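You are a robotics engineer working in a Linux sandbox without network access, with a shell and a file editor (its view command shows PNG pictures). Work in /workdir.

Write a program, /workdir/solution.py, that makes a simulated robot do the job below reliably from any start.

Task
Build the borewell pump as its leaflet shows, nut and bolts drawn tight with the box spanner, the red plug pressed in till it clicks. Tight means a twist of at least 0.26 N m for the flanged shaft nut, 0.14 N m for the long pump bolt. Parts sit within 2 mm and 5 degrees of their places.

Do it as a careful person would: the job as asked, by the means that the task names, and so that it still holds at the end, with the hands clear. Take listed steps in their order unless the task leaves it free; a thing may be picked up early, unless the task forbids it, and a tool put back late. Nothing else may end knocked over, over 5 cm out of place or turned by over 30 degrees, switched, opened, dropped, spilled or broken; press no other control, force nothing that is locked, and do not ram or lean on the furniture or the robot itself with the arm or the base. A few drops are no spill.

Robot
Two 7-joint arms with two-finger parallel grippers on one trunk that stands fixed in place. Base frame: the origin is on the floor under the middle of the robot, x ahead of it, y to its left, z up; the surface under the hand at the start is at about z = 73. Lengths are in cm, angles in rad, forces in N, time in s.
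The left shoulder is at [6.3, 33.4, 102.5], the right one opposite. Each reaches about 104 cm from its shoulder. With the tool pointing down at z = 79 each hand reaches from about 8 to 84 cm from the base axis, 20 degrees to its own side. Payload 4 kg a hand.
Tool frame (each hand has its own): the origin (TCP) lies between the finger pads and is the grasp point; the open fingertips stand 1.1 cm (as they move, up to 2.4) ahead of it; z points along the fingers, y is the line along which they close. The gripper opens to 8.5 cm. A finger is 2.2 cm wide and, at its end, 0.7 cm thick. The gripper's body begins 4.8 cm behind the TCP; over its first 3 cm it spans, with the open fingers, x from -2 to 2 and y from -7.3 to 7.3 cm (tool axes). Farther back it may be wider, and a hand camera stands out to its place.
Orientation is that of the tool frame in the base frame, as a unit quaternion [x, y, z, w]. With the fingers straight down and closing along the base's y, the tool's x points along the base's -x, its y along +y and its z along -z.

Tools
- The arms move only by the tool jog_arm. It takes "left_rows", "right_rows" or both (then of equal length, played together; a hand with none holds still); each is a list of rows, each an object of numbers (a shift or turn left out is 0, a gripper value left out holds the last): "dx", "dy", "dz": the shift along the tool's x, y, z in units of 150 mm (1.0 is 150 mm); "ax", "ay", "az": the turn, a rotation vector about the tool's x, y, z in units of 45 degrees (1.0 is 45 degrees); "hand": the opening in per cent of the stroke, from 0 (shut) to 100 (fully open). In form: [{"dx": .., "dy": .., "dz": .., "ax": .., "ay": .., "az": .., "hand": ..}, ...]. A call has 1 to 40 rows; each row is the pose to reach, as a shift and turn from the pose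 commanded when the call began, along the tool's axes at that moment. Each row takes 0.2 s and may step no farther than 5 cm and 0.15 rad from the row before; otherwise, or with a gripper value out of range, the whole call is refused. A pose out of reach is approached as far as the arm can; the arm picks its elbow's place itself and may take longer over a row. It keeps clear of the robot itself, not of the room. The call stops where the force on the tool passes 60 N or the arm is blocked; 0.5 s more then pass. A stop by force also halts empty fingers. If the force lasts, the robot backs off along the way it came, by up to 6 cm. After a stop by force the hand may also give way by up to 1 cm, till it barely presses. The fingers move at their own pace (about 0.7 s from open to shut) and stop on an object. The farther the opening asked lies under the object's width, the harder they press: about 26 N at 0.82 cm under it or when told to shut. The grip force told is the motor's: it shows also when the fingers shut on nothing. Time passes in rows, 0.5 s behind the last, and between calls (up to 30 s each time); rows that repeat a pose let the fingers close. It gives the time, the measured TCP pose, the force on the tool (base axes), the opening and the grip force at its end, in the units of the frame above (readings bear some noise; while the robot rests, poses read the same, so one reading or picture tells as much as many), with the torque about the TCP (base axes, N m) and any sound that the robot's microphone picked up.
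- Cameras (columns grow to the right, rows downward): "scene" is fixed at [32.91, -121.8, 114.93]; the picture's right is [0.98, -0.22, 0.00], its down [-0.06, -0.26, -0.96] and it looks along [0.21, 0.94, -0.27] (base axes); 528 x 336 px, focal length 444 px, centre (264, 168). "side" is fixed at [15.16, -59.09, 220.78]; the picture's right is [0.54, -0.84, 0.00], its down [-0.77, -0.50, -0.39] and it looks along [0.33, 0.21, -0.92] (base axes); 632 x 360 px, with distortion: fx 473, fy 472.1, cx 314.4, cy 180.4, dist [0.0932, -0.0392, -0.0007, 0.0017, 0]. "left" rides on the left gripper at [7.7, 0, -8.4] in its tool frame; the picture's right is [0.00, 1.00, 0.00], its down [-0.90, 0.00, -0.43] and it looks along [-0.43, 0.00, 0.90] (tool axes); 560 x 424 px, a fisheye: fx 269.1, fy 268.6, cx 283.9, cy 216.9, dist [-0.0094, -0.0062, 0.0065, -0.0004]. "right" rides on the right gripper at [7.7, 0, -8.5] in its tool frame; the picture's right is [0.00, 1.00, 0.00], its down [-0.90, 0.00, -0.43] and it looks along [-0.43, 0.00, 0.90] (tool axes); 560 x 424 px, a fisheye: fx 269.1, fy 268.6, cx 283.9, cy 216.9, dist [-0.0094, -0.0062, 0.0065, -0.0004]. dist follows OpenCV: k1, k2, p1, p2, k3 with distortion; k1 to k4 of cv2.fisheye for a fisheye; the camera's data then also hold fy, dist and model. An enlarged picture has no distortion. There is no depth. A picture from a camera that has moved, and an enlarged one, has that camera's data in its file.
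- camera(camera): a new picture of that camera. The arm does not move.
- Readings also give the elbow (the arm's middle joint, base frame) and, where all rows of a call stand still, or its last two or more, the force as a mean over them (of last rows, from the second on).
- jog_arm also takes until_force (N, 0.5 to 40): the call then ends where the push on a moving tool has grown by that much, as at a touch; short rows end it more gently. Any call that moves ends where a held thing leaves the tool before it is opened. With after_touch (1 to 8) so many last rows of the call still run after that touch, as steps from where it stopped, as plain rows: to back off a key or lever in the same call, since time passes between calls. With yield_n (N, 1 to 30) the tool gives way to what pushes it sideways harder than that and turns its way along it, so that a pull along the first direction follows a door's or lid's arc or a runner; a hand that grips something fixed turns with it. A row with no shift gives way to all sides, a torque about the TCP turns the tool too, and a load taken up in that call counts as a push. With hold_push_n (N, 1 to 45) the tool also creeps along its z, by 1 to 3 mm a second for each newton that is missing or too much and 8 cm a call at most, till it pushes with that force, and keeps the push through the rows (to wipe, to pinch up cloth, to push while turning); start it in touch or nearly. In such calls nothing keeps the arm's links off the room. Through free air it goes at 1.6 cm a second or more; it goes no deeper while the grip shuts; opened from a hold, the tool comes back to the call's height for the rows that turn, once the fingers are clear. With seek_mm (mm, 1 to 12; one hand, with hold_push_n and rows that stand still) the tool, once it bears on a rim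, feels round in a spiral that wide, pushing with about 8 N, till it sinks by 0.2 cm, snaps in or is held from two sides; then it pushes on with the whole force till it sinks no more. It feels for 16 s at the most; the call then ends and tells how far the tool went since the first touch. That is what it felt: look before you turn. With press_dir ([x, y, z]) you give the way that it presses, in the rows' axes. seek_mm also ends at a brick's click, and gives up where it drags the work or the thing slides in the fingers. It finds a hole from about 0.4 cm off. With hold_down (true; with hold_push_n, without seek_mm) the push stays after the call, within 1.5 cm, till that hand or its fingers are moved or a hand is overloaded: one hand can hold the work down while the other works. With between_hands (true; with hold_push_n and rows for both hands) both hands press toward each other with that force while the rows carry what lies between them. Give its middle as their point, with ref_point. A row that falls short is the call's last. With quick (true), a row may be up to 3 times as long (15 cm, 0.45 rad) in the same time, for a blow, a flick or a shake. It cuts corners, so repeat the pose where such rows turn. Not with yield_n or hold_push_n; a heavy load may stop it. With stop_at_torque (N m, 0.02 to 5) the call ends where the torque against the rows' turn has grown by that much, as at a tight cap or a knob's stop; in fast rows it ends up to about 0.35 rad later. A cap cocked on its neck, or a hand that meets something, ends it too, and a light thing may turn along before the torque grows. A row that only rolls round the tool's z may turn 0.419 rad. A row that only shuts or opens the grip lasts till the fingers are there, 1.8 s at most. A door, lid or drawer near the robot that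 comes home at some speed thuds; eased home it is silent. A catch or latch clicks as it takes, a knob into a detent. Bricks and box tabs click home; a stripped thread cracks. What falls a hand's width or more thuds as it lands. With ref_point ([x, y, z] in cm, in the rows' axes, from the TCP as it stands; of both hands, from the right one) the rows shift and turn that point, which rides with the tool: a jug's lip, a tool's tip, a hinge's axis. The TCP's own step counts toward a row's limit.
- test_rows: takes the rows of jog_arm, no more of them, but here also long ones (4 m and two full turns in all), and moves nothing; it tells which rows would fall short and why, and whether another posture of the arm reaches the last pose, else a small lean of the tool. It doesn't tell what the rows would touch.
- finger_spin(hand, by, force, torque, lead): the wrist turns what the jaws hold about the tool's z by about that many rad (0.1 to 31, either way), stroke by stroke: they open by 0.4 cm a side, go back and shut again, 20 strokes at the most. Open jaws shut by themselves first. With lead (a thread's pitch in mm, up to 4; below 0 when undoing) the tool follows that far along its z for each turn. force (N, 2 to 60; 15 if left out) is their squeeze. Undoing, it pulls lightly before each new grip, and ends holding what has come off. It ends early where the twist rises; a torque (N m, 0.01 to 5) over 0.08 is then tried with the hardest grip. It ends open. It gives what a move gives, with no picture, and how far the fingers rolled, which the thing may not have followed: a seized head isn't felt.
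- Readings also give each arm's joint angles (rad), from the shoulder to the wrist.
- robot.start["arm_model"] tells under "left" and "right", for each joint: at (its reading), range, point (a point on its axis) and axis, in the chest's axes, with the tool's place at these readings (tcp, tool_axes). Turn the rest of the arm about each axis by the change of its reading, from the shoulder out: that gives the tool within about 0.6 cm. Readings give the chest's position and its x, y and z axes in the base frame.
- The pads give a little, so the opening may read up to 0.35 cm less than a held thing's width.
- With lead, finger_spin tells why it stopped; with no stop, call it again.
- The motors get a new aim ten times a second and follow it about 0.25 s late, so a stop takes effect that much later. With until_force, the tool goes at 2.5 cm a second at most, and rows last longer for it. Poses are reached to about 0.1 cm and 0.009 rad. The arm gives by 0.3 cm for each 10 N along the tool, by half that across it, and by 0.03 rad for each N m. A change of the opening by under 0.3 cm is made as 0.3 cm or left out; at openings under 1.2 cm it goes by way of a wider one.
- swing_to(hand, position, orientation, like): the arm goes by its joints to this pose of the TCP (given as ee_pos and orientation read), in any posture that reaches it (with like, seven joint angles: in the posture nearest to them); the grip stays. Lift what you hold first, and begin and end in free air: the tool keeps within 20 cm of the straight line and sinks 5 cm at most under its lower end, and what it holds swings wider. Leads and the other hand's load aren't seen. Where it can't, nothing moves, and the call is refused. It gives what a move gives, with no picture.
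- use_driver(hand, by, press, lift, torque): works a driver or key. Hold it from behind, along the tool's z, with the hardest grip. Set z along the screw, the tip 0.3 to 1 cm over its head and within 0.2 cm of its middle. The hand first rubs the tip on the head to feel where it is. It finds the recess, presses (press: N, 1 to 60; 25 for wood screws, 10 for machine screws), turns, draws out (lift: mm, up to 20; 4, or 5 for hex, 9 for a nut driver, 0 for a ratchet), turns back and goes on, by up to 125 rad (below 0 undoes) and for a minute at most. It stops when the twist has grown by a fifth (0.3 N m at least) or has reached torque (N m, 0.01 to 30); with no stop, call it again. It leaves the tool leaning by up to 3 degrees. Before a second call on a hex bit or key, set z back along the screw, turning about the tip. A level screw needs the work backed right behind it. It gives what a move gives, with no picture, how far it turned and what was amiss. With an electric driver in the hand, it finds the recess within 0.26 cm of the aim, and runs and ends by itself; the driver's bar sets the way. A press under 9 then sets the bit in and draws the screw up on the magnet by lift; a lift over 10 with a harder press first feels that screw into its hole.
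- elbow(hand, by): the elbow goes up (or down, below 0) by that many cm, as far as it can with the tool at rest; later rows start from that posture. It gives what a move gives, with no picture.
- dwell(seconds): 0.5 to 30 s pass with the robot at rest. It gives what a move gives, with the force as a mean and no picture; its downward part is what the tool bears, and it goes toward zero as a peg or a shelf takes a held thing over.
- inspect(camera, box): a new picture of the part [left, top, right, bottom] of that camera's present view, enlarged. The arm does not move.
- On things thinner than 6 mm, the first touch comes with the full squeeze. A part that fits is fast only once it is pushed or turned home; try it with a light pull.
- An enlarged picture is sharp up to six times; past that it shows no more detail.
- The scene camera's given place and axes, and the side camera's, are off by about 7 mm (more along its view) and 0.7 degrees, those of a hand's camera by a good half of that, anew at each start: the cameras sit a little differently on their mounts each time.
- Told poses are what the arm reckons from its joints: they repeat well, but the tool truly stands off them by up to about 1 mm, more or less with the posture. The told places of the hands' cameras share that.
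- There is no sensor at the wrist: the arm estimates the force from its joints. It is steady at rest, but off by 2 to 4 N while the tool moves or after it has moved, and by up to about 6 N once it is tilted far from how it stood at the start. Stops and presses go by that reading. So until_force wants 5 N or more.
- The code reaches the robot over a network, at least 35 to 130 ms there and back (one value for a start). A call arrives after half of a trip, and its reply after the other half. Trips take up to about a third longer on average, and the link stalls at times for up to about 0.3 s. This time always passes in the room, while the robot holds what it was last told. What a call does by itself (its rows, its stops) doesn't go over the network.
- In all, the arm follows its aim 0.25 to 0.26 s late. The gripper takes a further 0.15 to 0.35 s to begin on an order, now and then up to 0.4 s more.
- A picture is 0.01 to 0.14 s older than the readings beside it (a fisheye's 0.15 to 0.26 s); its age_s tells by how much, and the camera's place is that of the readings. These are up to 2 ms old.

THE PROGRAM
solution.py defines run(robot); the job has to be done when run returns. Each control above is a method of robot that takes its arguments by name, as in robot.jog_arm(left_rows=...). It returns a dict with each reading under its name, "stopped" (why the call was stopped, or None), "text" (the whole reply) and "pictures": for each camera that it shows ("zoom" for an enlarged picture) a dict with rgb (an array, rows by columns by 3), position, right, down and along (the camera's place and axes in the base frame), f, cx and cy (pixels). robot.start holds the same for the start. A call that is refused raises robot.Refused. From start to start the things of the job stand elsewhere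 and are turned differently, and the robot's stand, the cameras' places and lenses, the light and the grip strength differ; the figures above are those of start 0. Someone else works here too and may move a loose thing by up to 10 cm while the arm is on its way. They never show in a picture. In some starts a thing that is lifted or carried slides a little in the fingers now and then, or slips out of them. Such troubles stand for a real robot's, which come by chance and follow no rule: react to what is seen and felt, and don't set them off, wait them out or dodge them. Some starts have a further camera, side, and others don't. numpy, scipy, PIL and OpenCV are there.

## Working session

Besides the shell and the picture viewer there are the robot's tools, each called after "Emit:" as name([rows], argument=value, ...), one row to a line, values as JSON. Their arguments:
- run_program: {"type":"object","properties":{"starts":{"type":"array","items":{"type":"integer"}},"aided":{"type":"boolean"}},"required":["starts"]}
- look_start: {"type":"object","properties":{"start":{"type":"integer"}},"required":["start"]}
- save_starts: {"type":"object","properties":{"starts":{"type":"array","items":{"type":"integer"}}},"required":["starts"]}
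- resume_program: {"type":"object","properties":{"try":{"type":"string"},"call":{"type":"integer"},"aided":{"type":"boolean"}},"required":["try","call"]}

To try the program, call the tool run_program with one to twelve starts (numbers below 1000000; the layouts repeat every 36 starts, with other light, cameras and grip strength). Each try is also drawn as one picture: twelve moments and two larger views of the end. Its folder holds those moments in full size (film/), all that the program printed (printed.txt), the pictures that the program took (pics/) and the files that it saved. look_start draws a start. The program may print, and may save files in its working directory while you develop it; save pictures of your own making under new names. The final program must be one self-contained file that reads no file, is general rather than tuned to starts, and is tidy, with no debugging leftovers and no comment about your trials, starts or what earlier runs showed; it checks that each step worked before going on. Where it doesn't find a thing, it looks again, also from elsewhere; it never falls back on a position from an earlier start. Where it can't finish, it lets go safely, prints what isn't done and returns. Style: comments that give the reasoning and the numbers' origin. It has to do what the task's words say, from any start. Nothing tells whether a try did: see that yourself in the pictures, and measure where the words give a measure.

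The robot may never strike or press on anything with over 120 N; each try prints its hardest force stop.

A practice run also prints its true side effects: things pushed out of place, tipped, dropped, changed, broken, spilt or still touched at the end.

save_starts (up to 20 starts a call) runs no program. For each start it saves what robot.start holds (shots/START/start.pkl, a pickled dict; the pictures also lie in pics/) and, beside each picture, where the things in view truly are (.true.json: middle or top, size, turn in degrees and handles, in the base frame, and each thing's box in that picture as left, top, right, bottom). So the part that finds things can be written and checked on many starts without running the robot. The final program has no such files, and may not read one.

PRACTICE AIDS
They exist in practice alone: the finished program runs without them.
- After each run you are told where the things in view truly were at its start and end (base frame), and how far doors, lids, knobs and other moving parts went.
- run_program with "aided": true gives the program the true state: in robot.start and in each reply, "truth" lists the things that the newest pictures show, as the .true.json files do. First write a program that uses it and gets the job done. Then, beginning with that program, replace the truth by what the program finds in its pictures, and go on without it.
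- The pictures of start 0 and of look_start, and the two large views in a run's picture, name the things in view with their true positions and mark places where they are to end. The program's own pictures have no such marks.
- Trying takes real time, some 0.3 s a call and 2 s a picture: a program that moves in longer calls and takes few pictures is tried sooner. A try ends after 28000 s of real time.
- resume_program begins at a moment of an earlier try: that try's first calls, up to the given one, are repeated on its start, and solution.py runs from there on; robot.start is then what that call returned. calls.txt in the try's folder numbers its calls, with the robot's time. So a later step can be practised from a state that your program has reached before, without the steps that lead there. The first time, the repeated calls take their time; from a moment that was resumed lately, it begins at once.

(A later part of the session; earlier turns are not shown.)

```bash
cd /workdir; cat src/i_fitter.py src/j_build.py src/k_run.py
```

```text
# ---------------------------------------------------------------- taking the parts

LEANS = (30, 35, 40, 45, 50)  # Leaning so, the hand's body passes the shaft while a part goes down it.
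BOLT_LEANS = (-20, -25, -30, -35, -40)  # Leaning so, the camera sees past the fingers to a long thing's tip.
# A part that has landed on a rim is tried again so far aside: along the line of sight, then across it.
ASIDE = ((0, 0, 0), (0, 0, 0), (0.12, 0, 0), (-0.12, 0, 0), (0, 0.12, 0), (0, -0.12, 0))
STUCK = 30  # The cost of a push that ends where no hand can take the part; one that does costs under 20.


def measure_load(views, kind, pose, heading):
    """Finds how a load sits in the fingers: it may have slid down between the pads, or swung
    about them. Gives its pose in the room, or None if it does not show."""
    shape, axes, pivot = TUBE if kind is SPANNER else kind.shape, about_z(heading), pose.R[:, 2] * (kind.floor + 0.7)
    shift, span = ([0.2, 0.05, 0.3], 2.2) if kind in LONG else ([0.4, 0.1, 0.3], 0.7)
    spread = leeway(shift, [2, 5, 5 if kind.period else 0], axes, pivot)
    swings = range(-7, 8) if kind is BOLT else (-3, 0, 3)
    if kind is NUT:  # Too little of it shows to tell so much; but held by two flats, it stays as it was taken.
        spread, swings = leeway([0.06, 0.06, 0.3], [1, 1.5, 5], axes, pivot), (0,)
    # A slide runs nearly along the line of sight and changes little in the picture, so it has to prove itself.
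    slid = [locate(views[0], shape, [pose.moved(-down * UP)], reach, spread)
            for down in (1.05, 0.7, 0.35, 0, -0.35) for reach in (0.3, span)]
    pose = max(slid, key=lambda fit: fit.score - 0.1 * abs(fit.pose.p[2] - pose.p[2])).pose
    if kind is HEAD:  # Held by its round neck, it may have turned.
        pose = locate(views[0], shape, kind.turnings(pose, 12), 0.2, spread, 3).pose
    # A swing shows only in a few edges, so the first fit is tried against swung ones.
    swung = [pose.turned(spin(axes[:, 1] * swing * DEG), pose.p + pivot) for swing in swings]
    if kind is BOLT:  # The sharper picture tells the tip from the other end of the thread.
        tip = leeway(0.01, [2, 5, 0], axes, pivot)
        swung = [locate(views[-1], shape, swung, 0.2, tip, 6).pose]
    fit = refine(views, shape, locate(views[0], shape, swung, 0.3 * (kind is not BOLT), spread, 3).pose, spread, 0.06)
    return fit.pose if fit.score > SEEN else None


class Fitter(Finder):
    """Takes the parts, after pushing them free or standing them up where that is needed."""

    def open_spots(self, thing, avoid=None):
        """Places in easy reach, those first that are farthest from all things and from the table's edge."""
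        others = [block for other in self.room.things if other is not thing for block in other.blocks]
        spots = [np.r_[(self.hand.shoulder + distance * level(bearing * DEG))[:2], self.room.table]
                 for distance in range(36, 61, 4) for bearing in range(-40, 60, 6)]
        spots = [spot for spot in spots if avoid is None or math.dist(spot, avoid) > 20]
        return sorted(spots, key=lambda spot: 0.1 * np.linalg.norm(spot - thing.middle) - min(
            self.room.inside(spot) - 3, 9, *[outside(pose.inv()(spot), bulk) for pose, bulk in others]))[:12]

    def ways_out(self, thing):
        """The straight shifts along the table that are open to a part, each with a cost; that is
        under STUCK for those that end where a hand can take it."""
        kind, room, ways = thing.kind, self.room, []
        maps, points = [room.heights(margin, -0.6, thing) for margin in (0.25, 0.7)], grasp_skin(kind.width)
        for heading in np.arange(0, 360, 10) * DEG:
            ends = []
            for length in range(3, 20, 2):
                end = Thing(kind, Pose(np.r_[thing.middle[:2], room.table] + length * level(heading)))
                if room.shortfall(maps[0], end.pose(outline(kind.bulk, -0.4))) > 0 or room.inside(end.pose.p) < 4:
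                    break
                grasps = [(arm, grasp_at(end, arm.bearing(end.pose.p) + turn * DEG * arm.inward, 45 * DEG))
                          for arm in (self.left, self.hand) for turn in range(-20, 61, 10)]
                count = sum(room.shortfall(tops, arm.body(grasp, points)) <= 0 for arm, grasp in grasps
                            if arm.awkward(grasp.moved(HOVER * UP)) < math.inf for tops in maps)
                # Where no single shift will do, the next best is one out of the rack's lee.
                lee = max(10 - outside(self.rack.inv()(end.pose.p), RACK.bulk), 0)
                ends.append((length + (-3 * min(count, 5) if count else STUCK + 4 * lee), length))
            ways += [(cost, length * level(heading)) for cost, length in sorted(ends)[:2]]
        return sorted(ways, key=lambda way: way[0])

    def plan_push(self, thing, ways):
        """The arm, first pose and shift of a push along one of these ways, or None."""
        room, starts = self.room, list(pushes(thing.kind))
        maps = (0, room.heights(0.7, -0.6, thing)), (15, room.heights(0.25, -0.6, thing, brush=0.45))
        tries = [(cost + extra, shift, tops) for cost, shift in ways for extra, tops in maps]
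        for _, shift, tops in sorted(tries, key=lambda way: way[0]):
            foot = Pose([*thing.middle[:2], room.table], about_z(math.atan2(shift[1], shift[0])))
            shift = shift + RUN_UP * unit(shift)
            for start, arm in itertools.product(starts, (self.left, self.hand)):
                if arm.can_push(foot @ start, (foot @ start).moved(shift), tops):
                    print('   push', arm.side, thing.kind.name, thing.pose.p, shift, (foot @ start).R[:, 2], tops is maps[0][1], '%.0f' % _)  # DBG
                    return arm, foot @ start, shift
        return None

    def fish(self, thing, ways):
        """Draws a part out of a corner that no hand gets into, with a bolt's tip in its bore.
        The bolt goes back into the rack."""
        hand, kind = self.hand, thing.kind
        for _, shift in ways:
            far = max(thing.pose, thing.pose.moved(shift), key=lambda end: math.dist(end.p, hand.shoulder))
            if any(hand.plan_grasp(bolt, BOLT_LEANS, far) for bolt in self.spare(BOLT)):
                break
        else:
            thing.misses += 1
            return
        print('   fish', kind.name, thing.pose.p, shift)  # DBG
        self.fetch(BOLT, BOLT_LEANS, far)
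        over = hand.delivery(hand.load.pose, far, 0).moved(thing.pose.p - far.p + (kind.height + 0.8) * UP)
        thing.pose = self.insert(thing.pose, over, (kind.shape, thing.pose), 0.35)
        start = hand.pose
        hand.ease(start.moved(shift), 0.5, until_force=10)
        thing.pose, thing.begun = thing.pose.moved(hand.pose.p - start.p), True
        home = max((self.rack @ hole for hole in BOLT_HOLES),
                   key=lambda hole: min((math.dist(hole.p, bolt.pose.p) for bolt in self.spare(BOLT)), default=0))
        self.insert(home, hand.delivery(hand.load.pose, home.moved(4.8 * UP), 0), (BOLT_HOLE, home), 0.3)
        hand.let_go(home, loose=True, perched=True)

    @contextlib.contextmanager
    def using(self, arm):
        """The left arm comes in only while the right one keeps to its own side."""
        if arm is self.left:
            self.hand.retire()
            arm.swing(arm.posture(arm.berth))
        try:
            yield arm
        finally:
            if arm is self.left:
                arm.retire()

    def bring_out(self, thing):
        """Gets a thing a step nearer to standing upright in the open, with either arm. If neither
        can take it, the parts around it are cleared away; failing that it is pushed or drawn out."""
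        crowd = [other for other in self.room.things if other.loose and not other.perched and other is not thing
                 and other.kind not in LONG and math.dist(other.middle, thing.middle) < 16]
        for part, arm in itertools.product([thing, *crowd], (self.hand, self.left)):
            if part is not thing and arm is self.hand and not self.study(part):
                return self.room.things.remove(part)
            plan = arm.plan_turn(part, self.open_spots(part, thing.middle if part is not thing else None))
            if plan:
                with self.using(arm):
                    return arm.turn(part, *plan)
        ways, bored = self.ways_out(thing), thing.kind in BORED and not thing.tipped
        plan = self.plan_push(thing, [way for way in ways if way[0] < STUCK or not bored])
        if plan:
            with self.using(plan[0]) as arm:
                arm.push(thing, *plan[1:])
        elif bored:
            self.fish(thing, ways)
        else:
            thing.misses += 1

    def confirm(self, thing, grasp):
        """Takes a close look at a thing, first from over its grasp; False if it is not there."""
        hand, kind, score = self.hand, thing.kind, 0
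        if grasp:
            hand.travel(grasp.moved(HOVER * UP), kind.width + GAPE)
            score = self.examine(thing)
        if kind in LONG and (score > SEEN or thing.perched and not thing.misses and not thing.begun):
            return True  # Left in the rack it can hardly be missed, so the jaws get one try anyway.
        return (score > SURE and kind not in self.room.dropped) or self.study(thing)

    def handle(self, thing, leans, target):
        """Takes a thing so that it can be fitted, or else turns or pushes it toward that."""
        hand, kind = self.hand, thing.kind
        if not thing.tipped:
            grasp, width = hand.plan_grasp(thing, leans, target), kind.width
        else:
            ways = ((grasp, width) for grasp, width, _ in (hand.tiltings(thing, [0]) if kind is BOLT else [])
                    if hand.can_carry(thing, grasp, width, hand.delivery(grasp.inv() @ thing.pose, target, 0)))
            grasp, width = next(ways, (None, 0))
        if grasp:
            hand.take(thing, grasp, width)
        elif kind is BOLT and not thing.tipped:
            thing.misses += 1  # A bolt that stands can be neither turned nor pushed.
        else:
            self.bring_out(thing)

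    def fetch(self, kind, leans, target):
        """Finds a part of this kind and takes hold of it."""
        hand, refuted, tours = self.hand, [], self.tours
        for _ in range(20):
            spare = sorted(self.spare(kind), key=lambda thing: np.linalg.norm(thing.pose.p - hand.shoulder))
            spare = [thing for thing in spare if thing.begun] or spare
            if not spare:
                if self.tours > tours + 6:  # By now it has been sought twice from all places.
                    break
                self.take_stock(Survey(self.tour(), self.room), refuted)
                if refuted and not self.spare(kind):  # With no other place left, a given-up one gets a second look.
                    refuted[0].misses = 0
                    self.room.things.append(refuted.pop(0))
                continue
            # Those that are hard to get at are left till last; by then there is more room.
            plans = ((thing, hand.plan_grasp(thing, leans, target)) for thing in spare if not thing.tipped)
            thing, grasp = next((plan for plan in plans if plan[1]), (spare[0], None))
            try:
                if thing.misses < 3 and self.confirm(thing, grasp):
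                    self.handle(thing, leans, target)
                else:
                    self.room.things.remove(thing)
                    refuted.append(thing)
                    self.take_stock(Survey(self.tour(), self.room), refuted)
            except Blocked:
                if hand.load:
                    raise
            if hand.load:
                hand.shunned.clear()
                return
        raise Trouble(f'the {kind.name} could not be found and taken')

    # ------------------------------------------------------------ measuring in the hand

    def sight(self, over, shape, guesses):
        """Holds the load just short of the tool pose `over`, and measures it and a mark of the
        given shape in one picture, so that the camera's own errors drop out. Gives the mark's
        pose; its turn is measured too if there are several guesses at that."""
        hand, kind = self.hand, self.hand.load.kind
        for aside in (0, 1.5, -1.5):  # If the load does not show, it is tried against another background.
            back = about_z(hand.heading(over)) @ [max(kind.radius, 1) + 1.2, aside, 0]
            hand.travel(over.moved(-back))
            held = hand.pose @ hand.load.pose
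            if kind in LONG:  # One picture for its whole length, and a sharper one for its tip and the mark.
                views = [hand.look([held.p, held([0, 0, kind.floor])], 2.0),
                         hand.look([held.p + back - 2.4 * UP, held.p + back, held([0, 0, 1.5])], 1.5)]
            else:
                views = [hand.look(held([0, 0, kind.height / 4]) + 0.3 * back, max(kind.bulk[:2]) + kind.radius + 2.5)]
            held = measure_load(views, kind, held, hand.heading(hand.pose))
            if held:
                break
        else:
            raise Trouble(f'the {kind.name} does not show in the fingers')
        hand.load.pose = hand.pose.inv() @ held
        views[-1].screen = kind.shape, held
        spread = leeway([0.1, 0.1, 0.06], [0, 0, 5 * (len(guesses) > 1)])
        return locate(views[-1], shape, guesses, 0.4, spread, len(guesses)).pose

    def insert(self, place, over, mark, drop, trust=1.0):
        """Lowers the load from the tool pose `over` to `drop` above its place. It is aimed by a
        `mark`, a shape and its pose; of the sideways shift that the camera finds for that, the
        share `trust` is followed. Gives the place as the camera has it."""
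        hand, kind, (shape, pose) = self.hand, self.hand.load.kind, mark
        threaded, above = kind in (NUT, BOLT), over @ hand.load.pose
        period = 0 if threaded else kind.period
        for attempt, aside in enumerate(ASIDE):
            seen = self.sight(over, shape, [pose]) @ pose.inv() @ place
            if attempt != 1:
                seen = seen.moved((1 - trust) * (place.p - seen.p) * [1, 1, 0])
            goal = hand.upright(seen.moved(drop * UP + about_z(hand.heading(hand.pose)) @ aside), period)
            short = hand.lower(goal, 8 if threaded else 10)
            if short < 0.25 or (threaded and hand.caught()):
                return seen
            if shape is EYE and short > SHANK - drop - 2.5:  # A touch on the lug tells how far the bolt has truly slid.
                hand.load.pose = hand.load.pose @ Pose(np.clip(SHANK - drop - short, -1, 1) * UP)
            over = hand.upright(above, period)
        raise Trouble(f'the {kind.name} does not go down')


# ---------------------------------------------------------------- the steps of the leaflet

class Builder(Fitter):
    """Puts the pump together."""

    def __init__(self, robot):
        super().__init__(robot)
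< truncated lines 252-274 >
...      pump = locate(view, self.pump, [self.base], 0.3, leeway(0.1, 0)).pose
        view.screen = self.pump, pump
        guesses = [pose.moved(pump.p - self.base.p + high * UP)
                   for high in (0.8, 0, 0.4) for pose in kind.turnings(place, 12 * (kind is HEAD))]
        fit = locate(view, kind.shape, guesses, 0.1, leeway([0.05, 0.05, 0.2], [1.5, 1.5, 3 if kind.period else 0]), 4)
        return Fit(fit.pose.moved(self.base.p - pump.p), fit.score)

    def seated(self, thing, felt=True):
        """Whether a part sits in its place; if not, it is marked to be taken again. If the hand
        has `felt` it go down, only two pictures that agree can overrule that."""
        fits = []
        for turn in (EASY, 100 * DEG):
            fits.append(self.check(thing, turn))
            off = fits[-1].pose.beyond(thing.pose)
            # The head's lugs have to stand over those of the base, for the bolts to find their threads.
            askew = fits[-1].pose.tilt > 4 * DEG or (thing.kind is HEAD and abs(off[5]) > 2 * DEG)
            if fits[-1].score > SEEN and off[2] < 0.3 and not askew:
                return True
        if felt and min(fit.score for fit in fits) < SEEN:
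            return True
        thing.pose = max(fits, key=lambda fit: fit.score).pose
        thing.loose = thing.perched = thing.begun = True
        return False

    def bring(self, kind, place, leans):
        """Fetches a part, and gives the tool pose that holds it over its place, just clear of the pump."""
        hand, above = self.hand, Pose([*place.p[:2], self.base.p[2] + self.top + 0.8], place.R)
        if hand.load is None:
            self.fetch(kind, leans, above)
        return hand.delivery(hand.load.pose, above, 0 if kind in (NUT, BOLT) else kind.period)

    def fitted(self, thing):
        seat = thing.pose.p[2] - self.base.p[2]
        self.wanted.remove(thing.kind)
        self.pump.stacked(thing.kind.shape, seat)
        self.top = max(self.top, seat + thing.kind.height)
        self.parts[thing.kind] = thing

    def stack(self, kind, seat, drop=0.1, on=None):
        """Fits a part whose underside belongs `seat` over the table; it is let go `drop` above
        that. It is aimed by the whole pump, or by the one part that it goes `on`."""
        hand, place = self.hand, self.base @ Pose([0, 0, seat])
        for _ in range(3):
            try:
                over = self.bring(kind, place, LEANS)
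                # A washer from the table is held from above, so the hand cannot take it so far down the shaft.
                high = drop + 2.5 * (kind is WASHER and not hand.taken.perched)
                if on:
                    self.insert(place, over, (on.shape, self.parts[on].pose), high)
                else:  # The casing parts have play on each other; following them only part way keeps them straight.
                    self.insert(place, over, (self.pump, self.base), high, trust=0.6)
                if kind is IMPELLER:  # It has 5 degrees of play on the shaft, and the nut will drag it clockwise.
                    hand.ease(hand.pose.turned(about_z(2.5 * DEG), (hand.pose @ hand.load.pose).p))
                thing, felt = hand.let_go(place), True
            except Slipped:
                if math.dist(hand.pose.p[:2], place.p[:2]) > 6:
                    raise
                thing, felt = hand.taken, False  # It has fallen over the pump, and maybe into its place.
                thing.pose, thing.loose = place, False
            if self.seated(thing, felt):
                self.fitted(thing)
                return
        raise Trouble(f'the {kind.name} does not sit in its place')

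    def run_down(self, thing):
        """Turns the nut or bolt between the jaws down its thread, of 1 mm pitch, till it is snug."""
        hand, start, turns = self.hand, self.hand.pose.p, 0
        for _ in range(6):
            reply = hand.read(self.robot.finger_spin(hand=hand.side, by=31, lead=1.0, torque=0.05))
            turns += reply['fingers rolled'] / (2 * math.pi)
            hand.pose = hand.measured
            print('   z', hand.pose.p)  # DBG
            if hand.said('twist'):
                return
            if hand.width < 1.5:
                hand.grip(1.7)
            if turns < 0.1 and 'nothing' in reply['text']:  # The jaws find none; it has to be sought and set anew.
                thing.loose = thing.begun = True
                self.room.dropped.add(thing.kind)
                raise Slipped(f'the {thing.kind.name} does not stay on its thread')
            # The wrist creeps up from stroke to stroke, so it is set back onto the head; that has 6 mm to go in all.
            hand.move(Pose(start - min(0.1 * turns, 0.6) * UP, hand.pose.R), 0.3, until_force=8)
        raise Trouble('the thread does not take')

    def fit_nut(self):
        """Sets the nut on the shaft's end and runs it down."""
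        if NUT not in self.parts or self.parts[NUT].loose:
            place = self.base @ Pose([0, 0, 13.8])
            self.insert(place, self.bring(NUT, place, (0,)), (SLEEVE.shape, self.parts[SLEEVE].pose), 0.6)
            self.hand.load, self.parts[NUT] = None, Thing(NUT, place)  # From here on the thread holds it.
            self.room.things.append(self.parts[NUT])
        self.run_down(self.parts[NUT])
        self.fitted(self.parts[NUT])

    def fit_bolt(self, side):
        """Puts a bolt through the head's lug on this side, where it comes to stand on its thread.
        Then takes its head from straight above, by two flats, and runs it down."""
        hand, lug = self.hand, self.parts[HEAD].pose @ Pose([0, side * LUG, 0])
        place = lug @ Pose([0, 0, 2.6 - SHANK])
        if side not in self.bolts or self.bolts[side].loose:
            over = self.bring(BOLT, place, BOLT_LEANS)
            # A bolt from the table is held by its shank, so it has to be let go higher up.
            seen = self.insert(place, over, (EYE, lug), 0.95 if hand.taken.perched else 3.85)
            self.bolts[side] = hand.let_go(Pose(seen.p + 0.65 * UP, about_z((hand.pose @ hand.load.pose).yaw)))
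        bolt = self.bolts[side]
        hand.shift(3 * UP)
        for _ in range(2):  # The first look may call for a turn of the hand; then it looks again.
            point = bolt.pose([0, 0, SHANK + 0.2 + fingertip(1.0)])
            grasps = (Pose(point, hand_axes(bolt.pose.yaw + k * BOLT.period, 0)) for k in range(6))
            grasp = min(grasps, key=hand.awkward)
            hand.move(grasp.moved(2 * UP))
            self.examine(bolt)
        hand.move(grasp, 0.3, until_force=8)
        self.run_down(bolt)
        bolt.pose = place
        self.wanted.remove(BOLT)

    def take_spanner(self):
        if self.hand.load is None:
            self.fetch(SPANNER, BOLT_LEANS[:3], self.base @ Pose([0, 0, self.top + 0.8]))

    def put_spanner_back(self):
        """Its hole leaves 1 mm of play and has no chamfer. So the tube is tilted, its low edge is
        dipped in and drawn against the wall, and then it is righted."""
        hand = self.hand
        self.take_spanner()
        home = self.rack @ Pose([0, -4.6, 0.4])
        # The tip's way, as shift ahead, height and tilt; the hole's mouth is 4 cm up.
        dip = (-0.15, 4.7, 10), (-0.15, 4.0, 10), (0.12, 3.95, 10), (0.05, 3.6, 10), (0, 3.2, 0)
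        for _ in range(3):
            seen = self.sight(hand.delivery(hand.load.pose, home.moved(4.8 * UP), math.pi), HOLSTER, [home])
            goal = hand.upright(seen, math.pi)
            out = level(hand.heading(goal))
            way = [goal.moved(z * UP).turned(spin(np.cross(UP, out) * tilt * DEG), seen.p + z * UP).moved(x * out)
                   for x, z, tilt in dip]
            hand.ease(way[0], 1.0)
            hand.carry([pose for a, b in zip(way, way[1:]) for pose in hand.glide(a, b, 0.15, 0.03)], until_force=14)
            for aside in ASIDE[1:]:  # The socket can catch once more 1.2 cm in; then it is tried a little aside.
                if hand.lower(goal.moved(0.15 * UP + about_z(hand.heading(goal)) @ aside)) < 0.3:
                    hand.let_go(home, loose=True, perched=True)
                    return
                hand.ease(hand.pose.moved(0.4 * UP))
        raise Trouble('the spanner does not go back into the rack')

    def engage(self, thing):
        """Sets the spanner's socket on a hexagon head; False if it rides on top of it."""
        hand, kind = self.hand, thing.kind
        flats = Pose([0, 0, 0], about_z(30 * DEG))  # The socket's flats face along the handle.
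        for _ in range(2):  # The first look may call for a turn of the hand; then it looks again.
            above = Pose([*thing.pose.p[:2], self.base.p[2] + self.top + 0.7], thing.pose.R) @ flats
            over = hand.delivery(hand.load.pose, above, kind.period)
            seen = self.sight(over, kind.shape, kind.turnings(thing.pose, 30))
            turn, thing.pose = wrap(seen.yaw - thing.pose.yaw, kind.period), Pose(thing.pose.p, seen.R)
            if abs(turn) < 8 * DEG:
                break
        # The tip's place is least sure along the line of sight; earlier touches tell how far it is off.
        ray = hand.pose.R @ (hand.load.pose.p - hand.mount.p)
        seen = seen.moved(-self.tip_error * ray / ray[2])
        start = hand.upright(seen.moved((kind.height + 0.2) * UP) @ flats, kind.period)
        hand.lower(start)
        # Rocked to and fro under a light push, it slides down its chamfer from 2 mm off.
        hand.carry([start.turned(about_z(8 * DEG * math.sin(i * math.pi / 4)), seen.p) for i in range(21)],
                   hold_push_n=7, press_dir=(-UP @ start.R).tolist())
        sunk = start.p[2] - hand.pose.p[2] - 0.2 - 0.12  # The arm gives 1.2 mm under that push.
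        print('   sunk %.2f' % sunk)  # DBG
        depth = (0.76 if kind is NUT else 0.66) * (sunk > 0.33)  # The hexagon's height over the flange.
        self.tip_error = np.clip(self.tip_error + 0.8 * (sunk - depth), -0.4, 0.4)
        hand.ease(hand.pose.moved((0.25 if sunk > 0.33 else 1.5) * UP))
        return sunk > 0.33

    def wrench(self, torque):
        """One stroke of the spanner, in short steps; True once the twist is there. The torque
        reading is off by up to 0.2 N m, so the twist also has to pry the jaws apart a little,
        which takes about 0.45 N m."""
        hand = self.hand
        start, axis, idle, width = hand.pose, (hand.pose @ hand.load.pose).p, hand.torque[2], hand.width
        turn, tight = 0, False
        while not tight and turn < 95 and hand.bend(start.turned(about_z(-(turn + 7) * DEG), axis)):
            turn += 7
            hand.ease(start.turned(about_z(-turn * DEG), axis))
            twist, spread = hand.torque[2] - idle, hand.width - width
            print('    turn', turn, 'twist %.2f (%.2f) spread %.2f' % (twist, hand.torque[2], spread))  # DBG
            tight = (twist > torque and spread > 0.04) or (twist > torque / 2 and spread > 0.25)
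        # Turned back into the middle of its 13 degrees of play, the socket comes off freely.
        hand.ease(start.turned(about_z(-(turn - (11 if tight else 8)) * DEG), axis))
        hand.ease(hand.pose.moved(1.5 * UP))
        hand.ease(start.moved(1.5 * UP))
        return tight

    def tighten(self, thing, torque):
        self.take_spanner()
        for _ in range(10):
            if self.engage(thing) and self.wrench(torque):
                return
        raise Trouble(f'the {thing.kind.name} does not come tight')

    def press_plug(self):
        hand, place = self.hand, self.parts[PLUG].pose
        finger = Pose(place([0, 0, PLUG.height + fingertip(0) + 1.0]), hand_axes(hand.bearing(place.p) + EASY, 0))
        hand.travel(finger, 0)
        for force in (15, 32):
            hand.move(finger.moved(-2.5 * UP), 0.1, until_force=force)
            clicked = hand.said('snap') or hand.said('click')
            print('   press', force, hand.measured.p[2] - finger.p[2] + 1, hand.force)  # DBG
            hand.move(finger, 0.5)
            if clicked:
                return
        raise Trouble('the plug does not click')

    def steps(self):
        """The leaflet's steps. Seats are heights over the table, summed from the parts' outlines."""
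        steps = [('raise the arms', self.start), ('look round', self.set_up),
                 ('thrust washer', lambda: self.stack(WASHER, 4.2, 1.4))]
        for i in range(4):
            steps += [(f'impeller {i + 1}', lambda i=i: self.stack(IMPELLER, 4.6 + 2 * i, 0.35)),
                      (f'bowl {i + 1}', lambda i=i: self.stack(BOWL, 4.5 + 2 * i))]
        return steps + [
            ('sleeve', lambda: self.stack(SLEEVE, 12.6, 0.3)),
            ('shaft nut', self.fit_nut),
            ('tighten the nut', lambda: self.tighten(self.parts[NUT], 0.65)),
            ('spanner back after the nut', self.put_spanner_back),
            ('valve body', lambda: self.stack(VALVE, 12.5)),
            ('poppet', lambda: self.stack(POPPET, 15.2)),
            ('discharge head', lambda: self.stack(HEAD, 15.9)),
            ('first bolt', lambda: self.fit_bolt(1)),
            ('second bolt', lambda: self.fit_bolt(-1)),
            ('tighten the first bolt', lambda: self.tighten(self.bolts[1], 0.45)),
            ('tighten the second bolt', lambda: self.tighten(self.bolts[-1], 0.45)),
            ('spanner back after the bolts', self.put_spanner_back),
            ('plug', lambda: self.stack(PLUG, 19.6, 0.2, HEAD)),
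            ('press the plug', self.press_plug)]

    def build(self, steps):
        """Works through the steps and strikes off each that is done. One that goes wrong is begun
        again with new pictures; a slip counts less than other trouble, since it comes by chance."""
        setbacks = 0
        while steps:
            try:
                steps[0][1]()
            except self.mishaps as mishap:
                print('SLIP' if isinstance(mishap, Slipped) else 'AGAIN ' + _tb.format_exc()[-600:], mishap, self.hand.pose.p)  # DBG
                self.hand.look()  # DBG
                setbacks += 1 if isinstance(mishap, Slipped) else 2
                if setbacks > 5:
                    raise
            else:
                mark(self, steps[0][0])  # DBG
                setbacks = 0
                steps.pop(0)

    def withdraw(self):
        """Leaves the hand empty and clear of the work."""
        hand = self.hand
        try:
            if hand.load and hand.load.kind is SPANNER:
                self.put_spanner_back()
            hand.retire()
        except self.mishaps as mishap:
            print(f'The hand could not be taken clear: {mishap}.')


def run(robot):
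    builder = Builder(robot)
    steps = builder.steps()
    try:
        builder.build(steps)
    except builder.mishaps as mishap:
        print(f'Stopped: {mishap}. Not done: ' + ', '.join(name for name, _ in steps) + '.')
    else:
        print('The pump is built.')
    builder.withdraw()
```

```bash
cd /workdir; cat ov.py; python3 ov.py 70.83 400 642 648 652 656 662 676; ls runs/070_start83 runs/070_start83/film
```

```text
import sys,glob,cv2,numpy as np
d=glob.glob('/workdir/runs/%03d_*%s'%(int(sys.argv[1].split('.')[0]),'start'+sys.argv[1].split('.')[1] if '.' in sys.argv[1] else ''))[0]
size=int(sys.argv[2]); ims=[]
import pickle,os
fs=sys.argv[3:] or [f[-8:-4] for f in sorted(glob.glob(d+'/o*.jpg'))]
for n in fs:
    raw=n.endswith('r'); n=int(n.rstrip('r')); f=d+'/o%04d.jpg'%n
    im=cv2.imread(f) if os.path.exists(f) and not raw else pickle.load(open(d+'/v%04d.pkl'%n,'rb'))['rgb'][...,::-1].copy()
    im=cv2.resize(im,(size,size*im.shape[0]//im.shape[1]),interpolation=cv2.INTER_AREA); im=cv2.copyMakeBorder(im,0,size-im.shape[0],0,0,0); cv2.putText(im,str(n),(3,14),0,.5,(0,255,255),1); ims.append(im)
c=min(len(ims),max(1,1260//size)); ims+=[0*ims[0]]*(-len(ims)%c)
cv2.imwrite('/workdir/v/a.png',np.vstack([np.hstack(ims[i:i+c]) for i in range(0,len(ims),c)]))
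runs/070_start83:
calls.txt
ck108.txt
ck128.txt
ck147.txt
ck167.txt
ck186.txt
ck206.txt
ck225.txt
ck245.txt
ck264.txt
ck432.txt
ck459.txt
ck518.txt
ck532.txt
ck551.txt
ck570.txt
ck7.txt
ck76.txt
f0080_WASHER.pkl
f0084_WASHER.pkl
f0088_WASHER.pkl
f0096_WASHER.pkl
f0096_pump.pkl
f0108_WASHER.pkl
f0108_pump.pkl
f0112_IMPELLER.pkl
f0120_IMPELLER.pkl
f0120_pump.pkl
f0128_IMPELLER.pkl
f0128_pump.pkl
f0132_BOWL.pkl
f0140_BOWL.pkl
f0140_pump.pkl
f0147_BOWL.pkl
f0147_pump.pkl
f0151_IMPELLER.pkl
f0159_IMPELLER.pkl
f0159_pump.pkl
f0167_IMPELLER.pkl
f0167_pump.pkl
f0171_BOWL.pkl
f0179_BOWL.pkl
f0179_pump.pkl
f0186_BOWL.pkl
f0186_pump.pkl
f0190_IMPELLER.pkl
f0198_IMPELLER.pkl
f0198_pump.pkl
f0206_IMPELLER.pkl
f0206_pump.pkl
f0210_BOWL.pkl
f0218_BOWL.pkl
f0218_pump.pkl
f0225_BOWL.pkl
f0225_pump.pkl
f0229_IMPELLER.pkl
f0237_IMPELLER.pkl
f0237_pump.pkl
f0245_IMPELLER.pkl
f0245_pump.pkl
f0249_BOWL.pkl
f0257_BOWL.pkl
f0257_pump.pkl
f0264_BOWL.pkl
f0264_pump.pkl
f0268_SLEEVE.pkl
f0272_SLEEVE.pkl
f0276_BOLT.pkl
f0284_BOLT.pkl
f0286_BOLT.pkl
f0286_SLEEVE.pkl
f0294_BOLT.pkl
f0296_BOLT.pkl
f0296_HOLE.pkl
f0303_BOLT.pkl
f0305_BOLT.pkl
f0305_HOLE.pkl
f0313_SLEEVE.pkl
f0317_SLEEVE.pkl
f0346_SLEEVE.pkl
f0350_SLEEVE.pkl
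f0387_SLEEVE.pkl
f0391_SLEEVE.pkl
f0409_SLEEVE.pkl
f0413_SLEEVE.pkl
f0417_SLEEVE.pkl
f0425_SLEEVE.pkl
f0425_pump.pkl
f0432_SLEEVE.pkl
f0432_pump.pkl
f0436_NUT.pkl
f0440_NUT.pkl
f0444_NUT.pkl
f0452_NUT.pkl
f0452_SLEEVE.pkl
f0469_SPANNER.pkl
f0477_SPANNER.pkl
f0479_NUT.pkl
f0479_SPANNER.pkl
f0483_SPANNER.pkl
f0485_NUT.pkl
f0485_SPANNER.pkl
f0506_SPANNER.pkl
f0508_NUT.pkl
f0508_SPANNER.pkl
f0522_SPANNER.pkl
f0524_HOLE.pkl
f0524_SPANNER.pkl
f0536_VALVE.pkl
f0544_VALVE.pkl
f0544_pump.pkl
f0551_VALVE.pkl
f0551_pump.pkl
f0555_POPPET.pkl
f0563_POPPET.pkl
f0563_pump.pkl
f0570_POPPET.pkl
f0570_pump.pkl
f0574_HEAD.pkl
f0586_HEAD.pkl
f0590_HEAD.pkl
f0594_HEAD.pkl
f0626_HEAD.pkl
f0630_HEAD.pkl
f0634_HEAD.pkl
f0642_HEAD.pkl
f0642_pump.pkl
f0648_HEAD.pkl
f0652_HEAD.pkl
f0656_HEAD.pkl
f0662_HEAD.pkl
f0666_HEAD.pkl
f0670_HEAD.pkl
f0676_HEAD.pkl
f0680_HEAD.pkl
f0684_HEAD.pkl
film
film.png
joints.txt
log.txt
o0080.jpg
o0084.jpg
o0088.jpg
o0096.jpg
o0108.jpg
o0112.jpg
o0120.jpg
o0128.jpg
o0132.jpg
o0140.jpg
o0147.jpg
o0151.jpg
o0159.jpg
o0167.jpg
o0171.jpg
o0179.jpg
o0186.jpg
o0190.jpg
o0198.jpg
o0206.jpg
o0210.jpg
o0218.jpg
o0225.jpg
o0229.jpg
o0237.jpg
o0245.jpg
o0249.jpg
o0257.jpg
o0264.jpg
o0268.jpg
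o0272.jpg
o0276.jpg
o0284.jpg
o0286.jpg
o0294.jpg
o0296.jpg
o0303.jpg
o0305.jpg
o0313.jpg
o0317.jpg
o0346.jpg
o0350.jpg
o0387.jpg
o0391.jpg
o0409.jpg
o0413.jpg
o0417.jpg
o0425.jpg
o0432.jpg
o0436.jpg
o0440.jpg
o0444.jpg
o0452.jpg
o0469.jpg
o0477.jpg
o0479.jpg
o0483.jpg
o0485.jpg
o0506.jpg
o0508.jpg
o0522.jpg
o0524.jpg
o0536.jpg
o0544.jpg
o0551.jpg
o0555.jpg
o0563.jpg
o0570.jpg
o0574.jpg
o0586.jpg
o0590.jpg
o0594.jpg
o0626.jpg
o0630.jpg
o0634.jpg
o0642.jpg
o0648.jpg
o0652.jpg
o0656.jpg
o0662.jpg
o0666.jpg
o0670.jpg
o0676.jpg
o0680.jpg
o0684.jpg
pics
printed.txt
s0084.pkl
s0268.pkl
s0313.pkl
s0346.pkl
s0387.pkl
s0413.pkl
s0440.pkl
s0590.pkl
s0630.pkl
solution.py
v0011.pkl
v0015.pkl
v0019.pkl
v0023.pkl
v0027.pkl
v0031.pkl
v0035.pkl
v0039.pkl
v0043.pkl
v0047.pkl
v0051.pkl
v0055.pkl
v0064.pkl
v0068.pkl
v0072.pkl
v0076.pkl
v0080.pkl
v0084.pkl
v0088.pkl
v0096.pkl
v0108.pkl
v0112.pkl
v0120.pkl
v0128.pkl
v0132.pkl
v0140.pkl
v0147.pkl
v0151.pkl
v0159.pkl
v0167.pkl
v0171.pkl
v0179.pkl
v0186.pkl
v0190.pkl
v0198.pkl
v0206.pkl
v0210.pkl
v0218.pkl
v0225.pkl
v0229.pkl
v0237.pkl
v0245.pkl
v0249.pkl
v0257.pkl
v0264.pkl
v0268.pkl
v0272.pkl
v0276.pkl
v0284.pkl
v0286.pkl
v0294.pkl
v0296.pkl
v0303.pkl
v0305.pkl
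v0313.pkl
v0317.pkl
v0342.pkl
v0346.pkl
v0350.pkl
v0359.pkl
v0363.pkl
v0367.pkl
v0371.pkl
v0375.pkl
v0379.pkl
v0383.pkl
v0387.pkl
v0391.pkl
v0409.pkl
v0413.pkl
v0417.pkl
v0425.pkl
v0432.pkl
v0436.pkl
v0440.pkl
v0444.pkl
v0452.pkl
v0469.pkl
v0477.pkl
v0479.pkl
v0483.pkl
v0485.pkl
v0506.pkl
v0508.pkl
v0522.pkl
v0524.pkl
v0536.pkl
v0544.pkl
v0551.pkl
v0555.pkl
v0563.pkl
v0570.pkl
v0574.pkl
v0582.pkl
v0586.pkl
v0590.pkl
v0594.pkl
v0598.pkl
v0602.pkl
v0606.pkl
v0610.pkl
v0614.pkl
v0618.pkl
v0622.pkl
v0626.pkl
v0630.pkl
v0634.pkl
v0642.pkl
v0648.pkl
v0652.pkl
v0656.pkl
v0658.pkl
v0662.pkl
v0666.pkl
v0670.pkl
v0672.pkl
v0676.pkl
v0680.pkl
v0684.pkl
v0686.pkl

runs/070_start83/film:
00_0s.png
01_41s.png
02_82s.png
03_168s.png
04_248s.png
05_352s.png
06_491s.png
07_687s.png
08_906s.png
09_1184s.png
10_1390s.png
11_1592s.png
```

View /workdir/v/a.png

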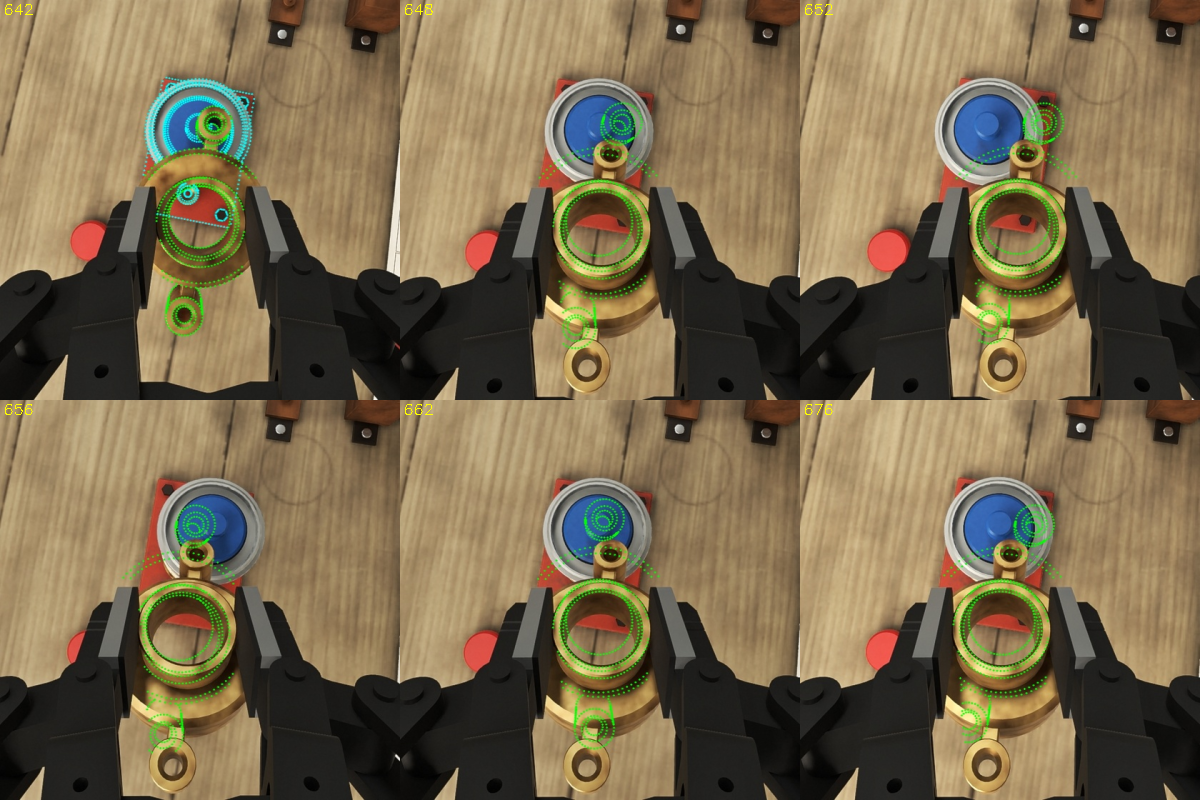

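```bash
cd /workdir; cat src/h_arm.py; sed -n 1,32p src/j_build.py; sed -n '636,648p' runs/070_start83/calls.txt | cut -c1-400
```

```text
# ---------------------------------------------------------------- moving among the things

EASY = 60 * DEG  # Turned so far from straight out, a leaning hand keeps the wrist clear of its limits.
HOVER = 6.0  # The hand looks at a thing from this far over its grasp.
ABOUT = 125 * DEG  # A hand that leans away from its camera is turned so far; then the arm has reach to spare.


class Arm(Hand):
    """A hand that finds its way through the room, with or without a load."""

    def __init__(self, robot, side, room):
        super().__init__(robot, side)
        self.room = room
        self.load = None  # What the fingers hold, with its pose in the tool frame.
        self.taken = None  # The same thing as it stood before it was picked up.
        self.held = 0.0  # The jaws' opening on it.
        self.shunned = []  # Poses that have just failed.

    def body(self, pose, points):
        """The given points of the tool, and the underside of the forearm, at this pose."""
        wrist = pose.p - WRIST * pose.R[:, 2]
        line = wrist + np.outer(np.arange(0, FOREARM, 1.2), unit(self.shoulder - wrist))
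        across = unit(np.cross(self.shoulder - wrist, UP))
        return np.vstack([pose(points)] + [line + 4 * side * across - 5.5 * UP for side in (-1, 0, 1)])

    def awkward(self, pose):
        """A cost for the arm's posture at a pose; infinite out of reach."""
        bend = self.bend(pose)
        if bend is None:
            return math.inf
        turn = (self.heading(pose) - self.bearing(pose.p)) * self.inward
        easy = EASY if pose.R[2, 0] > -0.15 else ABOUT
        failures = sum(math.dist(pose.p, other.p) < 8 and (pose.R * other.R).sum() > 2.85 for other in self.shunned)
        return abs(turn - easy) + 5 * max(0.4 - bend, 0) + 10 * max(abs(turn) - easy - 35 * DEG, 0) + 6 * failures

    def station(self, bearing, distance, height=35.0):
        """The tool pose for a picture straight down, from a place given from the shoulder."""
        eye = self.shoulder + distance * level(bearing)
        return self.aimed(np.r_[eye[:2], self.room.table + height], bearing + EASY * self.inward)

    def facing(self, point, distance, turn, lean):
        """The tool pose whose camera has a point in the middle of its picture, this far off."""
        R = hand_axes(self.bearing(point) + turn * self.inward, lean)
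        return Pose(point - R @ self.mount([0, 0, distance]), R)

    def vantages(self, thing, point, distance):
        """Two tool poses with a free view of a thing: one as steep and close as can be, and one
        that sees it from some 40 degrees off that, for a long thing to its side."""
        tops, points, free = self.room.heights(1.0, 1.0, None if thing.kind in LONG else thing), hand_skin(STROKE), []
        for extra, lean, turn in itertools.product((0, 5, 12, 22), (25, 40, 55, 70, -10), range(-90, 121, 30)):
            pose = self.facing(point, distance + extra, turn * DEG, lean * DEG)
            if self.awkward(pose) < 4 and self.room.shortfall(tops, self.body(pose, points)) <= 0:
                ray = pose.R @ self.mount.R[:, 2]
                hidden = self.room.shortfall(tops, point - np.outer(np.arange(3, distance, 0.5), ray)) > 0
                free.append((extra + 2 * self.awkward(pose) + 30 * hidden, ray, pose))
        if not free:
            raise Blocked(f'the {thing.kind.name} lies where the camera cannot go')
        _, steep, first = min(free, key=lambda way: way[0] + 20 * math.acos(min(-way[1][2], 1)))
        length = thing.pose.R[:, 2] * (thing.kind in LONG)
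        return first, min(free, key=lambda way: way[0] + 60 * abs(way[1] @ steep - math.cos(40 * DEG))
                          + 20 * abs((way[1] - steep) @ length))[2]

    @property
    def berth(self):
        """A pose out to the arm's own side, clear of the work and of the other arm."""
        return self.station(-20 * DEG * self.inward, 45, 42)

    def route(self, start, goal, opening, load, but=None, test=None):
        """Poses from start to goal that keep 1.5 cm from everything `but` one thing, and pass over
        the tallest loose part anywhere, since these may have been moved. None if they are not
        well within reach, or fail the given test of that."""
        points = hand_skin(opening)
        if load is not None:
            points = np.vstack([points, load.hull])
        # Where the straight way is out of reach, it bows in toward the shoulder or backs out
        # toward the wrist; as a last resort it passes things closely, and slowly.
        bows = [(0, 0), (6, 0), (12, 0), (20, 0), (0, 12), (0, 20)]
        maps = {margin: self.room.heights(margin, HEAD.height + 1.2, but) for margin in (1.5, 0.4)}
        for (margin, tops), (inward, back) in itertools.product(maps.items(), bows):
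            corners = [start, *(end.moved(-inward * level(self.bearing(end.p)) - back * end.R[:, 2] * [1, 1, 0])
                                for end in (start, goal) if inward or back), goal]
            line = [start] + [pose for a, b in zip(corners, corners[1:]) for pose in self.glide(a, b, 2.0)]
            need = np.array([pose.p[2] + self.room.shortfall(tops, self.body(pose, points)) for pose in line])
            # A load stays as low as it may, so that it has not far to fall.
            need = np.maximum(need, [pose.p[2] for pose in line] if load is None else min(start.p[2], goal.p[2]))
            need = np.maximum(need, np.maximum(np.r_[need[1:], 0], np.r_[0, need[:-1]]))
            need[0], need[-1] = max(need[0], start.p[2]), max(need[-1], goal.p[2])
            need = np.minimum(np.maximum.accumulate(need), np.maximum.accumulate(need[::-1])[::-1])
            stops = [start] + [pose.moved((z - pose.p[2]) * UP) for pose, z in zip(line, need)] + [goal]
            if test(stops) if test else all(self.bend(pose) is not None for pose in stops[1:]):
                # The repeated poses at both ends let the lagging arm finish rising before it sets off.
                return [pose for a, b in zip(stops, stops[1:])
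                        for pose in self.glide(a, b, 1 + margin) + [b] * (a is start or b is stops[-2])]
        return None

    def aloft(self, pose):
        """The pose brought high up and out to the arm's own side, with the same axes toward the arm."""
        bearing = -30 * DEG * self.inward
        R = about_z(bearing - self.bearing(pose.p)) @ pose.R
        for distance in (50, 44, 38, 32):
            place = self.shoulder + distance * level(bearing) + WRIST * R[:, 2]
            high = Pose([*place[:2], self.room.table + 33], R)
            if self.bend(high):
                return high
        return self.berth

    def unwind(self, goal):
        """Over many moves the arm lets its elbow sink to one side or its wrist flip over, till
        joints run to their ends. High over everything it swings back to a plain posture."""
        self.carry(self.route(self.pose, self.aloft(self.pose), self.width, self.load) or [])
        if self.pose.p[2] > self.room.table + 28:
            self.swing(self.posture(self.aloft(goal), self.posture(goal)))

    @property
    def wound(self):
        """Whether the arm has drifted far from the plain posture for its pose."""
        _, shoulder, elbow, _, roll, bend, _ = self.joints
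        odd = shoulder < -0.1 or abs(elbow) > 1.3 or abs(roll) > 1.9 or bend < 0
        return odd and np.abs(self.posture(self.pose) - self.joints).max() > 1.0

    def travel(self, goal, opening=None):
        """Goes to a pose by a clear way, in a posture that can also go on down from there."""
        for onward in ([goal.moved(-HOVER * UP)], [], [], []):
            way = self.pose, goal, max(self.width, opening or 0), self.load
            poses = self.route(*way) or self.route(*way, test=self.reaches)
            if poses is None:
                break
            if not self.reaches(poses + onward):
                self.unwind(goal)
            elif not self.carry(poses, opening):
                self.ease(self.pose.moved(4 * UP), 1.0)
            elif onward and self.load is None and self.wound:
                print('   wound', self.joints.round(2))  # DBG
                self.unwind(goal)
            else:
                return
        self.shunned.append(goal)
        raise Blocked('there is no clear way for the arm')

    def carry(self, poses, opening=None, **options):
        """Plays the poses, and notices when the jaws close in on where the load was."""
        arrived = self.follow(poses, opening, **options)
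        if self.load is not None and (self.said('left the tool') or self.width < self.held - min(0.5, self.held / 2)):
            self.load, self.taken.begun = None, True
            self.room.dropped.add(self.taken.kind)
            self.room.things.append(self.taken)  # The first place to look for it is where it came from.
            raise Slipped(f'the {self.taken.kind.name} keeps slipping out of the fingers')
        return arrived

    def ease(self, goal, step=0.3, **options):
        return self.carry(self.glide(self.pose, goal, step), **options)

    def delivery(self, held, target, period):
        """The easiest tool pose that brings a held thing to its target, or to one that looks the same."""
        poses = [target @ Pose([0, 0, 0], about_z(turn)) @ held.inv()
                 for turn in np.arange(0, 2 * math.pi - 0.01, period or 5 * DEG)]
        return min(poses, key=self.awkward)

    def upright(self, target, period):
        """The tool pose that puts the load at the target, with the least turn about its axis
        that makes the two agree but for multiples of `period`."""
        pose = self.pose @ self.load.pose
        turn = (target.inv() @ Pose(pose.p, swing_onto(pose.R[:, 2], UP) @ pose.R)).yaw
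        if period:
            turn -= wrap(turn, period)
        return target @ Pose([0, 0, 0], about_z(turn)) @ self.load.pose.inv()

    def lower(self, goal, force=10):
        """Brings the load over its goal and down, till it touches; gives how far it is short."""
        load = self.load.pose
        self.ease(goal.moved(((self.pose @ load).p[2] - (goal @ load).p[2]) * UP), 1.0)
        self.ease(goal, until_force=force)
        print('   short %.2f' % ((self.measured @ load).p[2] - (goal @ load).p[2]), self.force)  # DBG
        return (self.measured @ load).p[2] - (goal @ load).p[2]

    def caught(self):
        """A light pull tells whether the load has taken on its thread; the arm gives 2 mm at 7 N."""
        start = self.pose
        free = self.ease(start.moved(0.45 * UP), 0.1, until_force=7)
        print('   pull', free, self.force, self.measured.p[2] - start.p[2])  # DBG
        if not free:
            self.ease(start)
        return not free

    def let_go(self, place, **state):
        """Opens the jaws round the load, which now stands at this place."""
        kind, self.load = self.load.kind, None
        self.grip(kind.width + 0.55 if kind in (WASHER, BOLT) else self.held + 1.0)  # These two have walls close by.
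        self.room.things.append(Thing(kind, place, **state))
        return self.room.things[-1]


# ---------------------------------------------------------------- the steps of the leaflet

class Builder(Fitter):
    """Puts the pump together."""

    def __init__(self, robot):
        super().__init__(robot)
        self.pump = base_shape()  # Grows with each part that is fitted.
        self.top = STUD
        self.parts = {}  # The part last fitted of each kind.
        self.bolts = {}  # By the side of the pump that they are on.
        self.tip_error = 0.0  # How much higher the spanner's tip is than the camera makes it.

    @property
    def mishaps(self):
        """What can end a step. A ValueError comes of a fit that has nothing to go on."""
        return Trouble, self.robot.Refused, ValueError

    def start(self):
        self.left.move(Pose(self.left.shoulder + [36, 9, 10], self.left.pose.R), 4)
        self.hand.swing(self.hand.posture(self.hand.station(0, 50, 42)))

    def check(self, thing, turn):
        """Measures a part on the pump from a slant, where its height shows as a shift."""
        hand, kind, place = self.hand, thing.kind, thing.pose
        heading, middle = hand.bearing(place.p) + turn, place([0, 0, kind.face])
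        hand.travel(hand.aimed(middle + 17 * UP - 10 * level(heading), heading, 30 * DEG))
        view = hand.look(middle, max(kind.bulk[:2]) + max(kind.radius, 2.5) + 1.5)
        view.screen = kind.shape, place
        pump = locate(view, self.pump, [self.base], 0.3, leeway(0.1, 0)).pose
636 1522.1 s jog_arm
637 1525.1 s jog_arm
638 1526.6 s jog_arm
639 1526.7 s test_rows
640 1533.6 s jog_arm
641 1534.7 s dwell
642 1534.8 s inspect
643 1540.7 s jog_arm
644 1542.1 s jog_arm
645 1542.2 s test_rows
646 1544.3 s jog_arm
647 1545.4 s dwell
648 1545.5 s inspect
```

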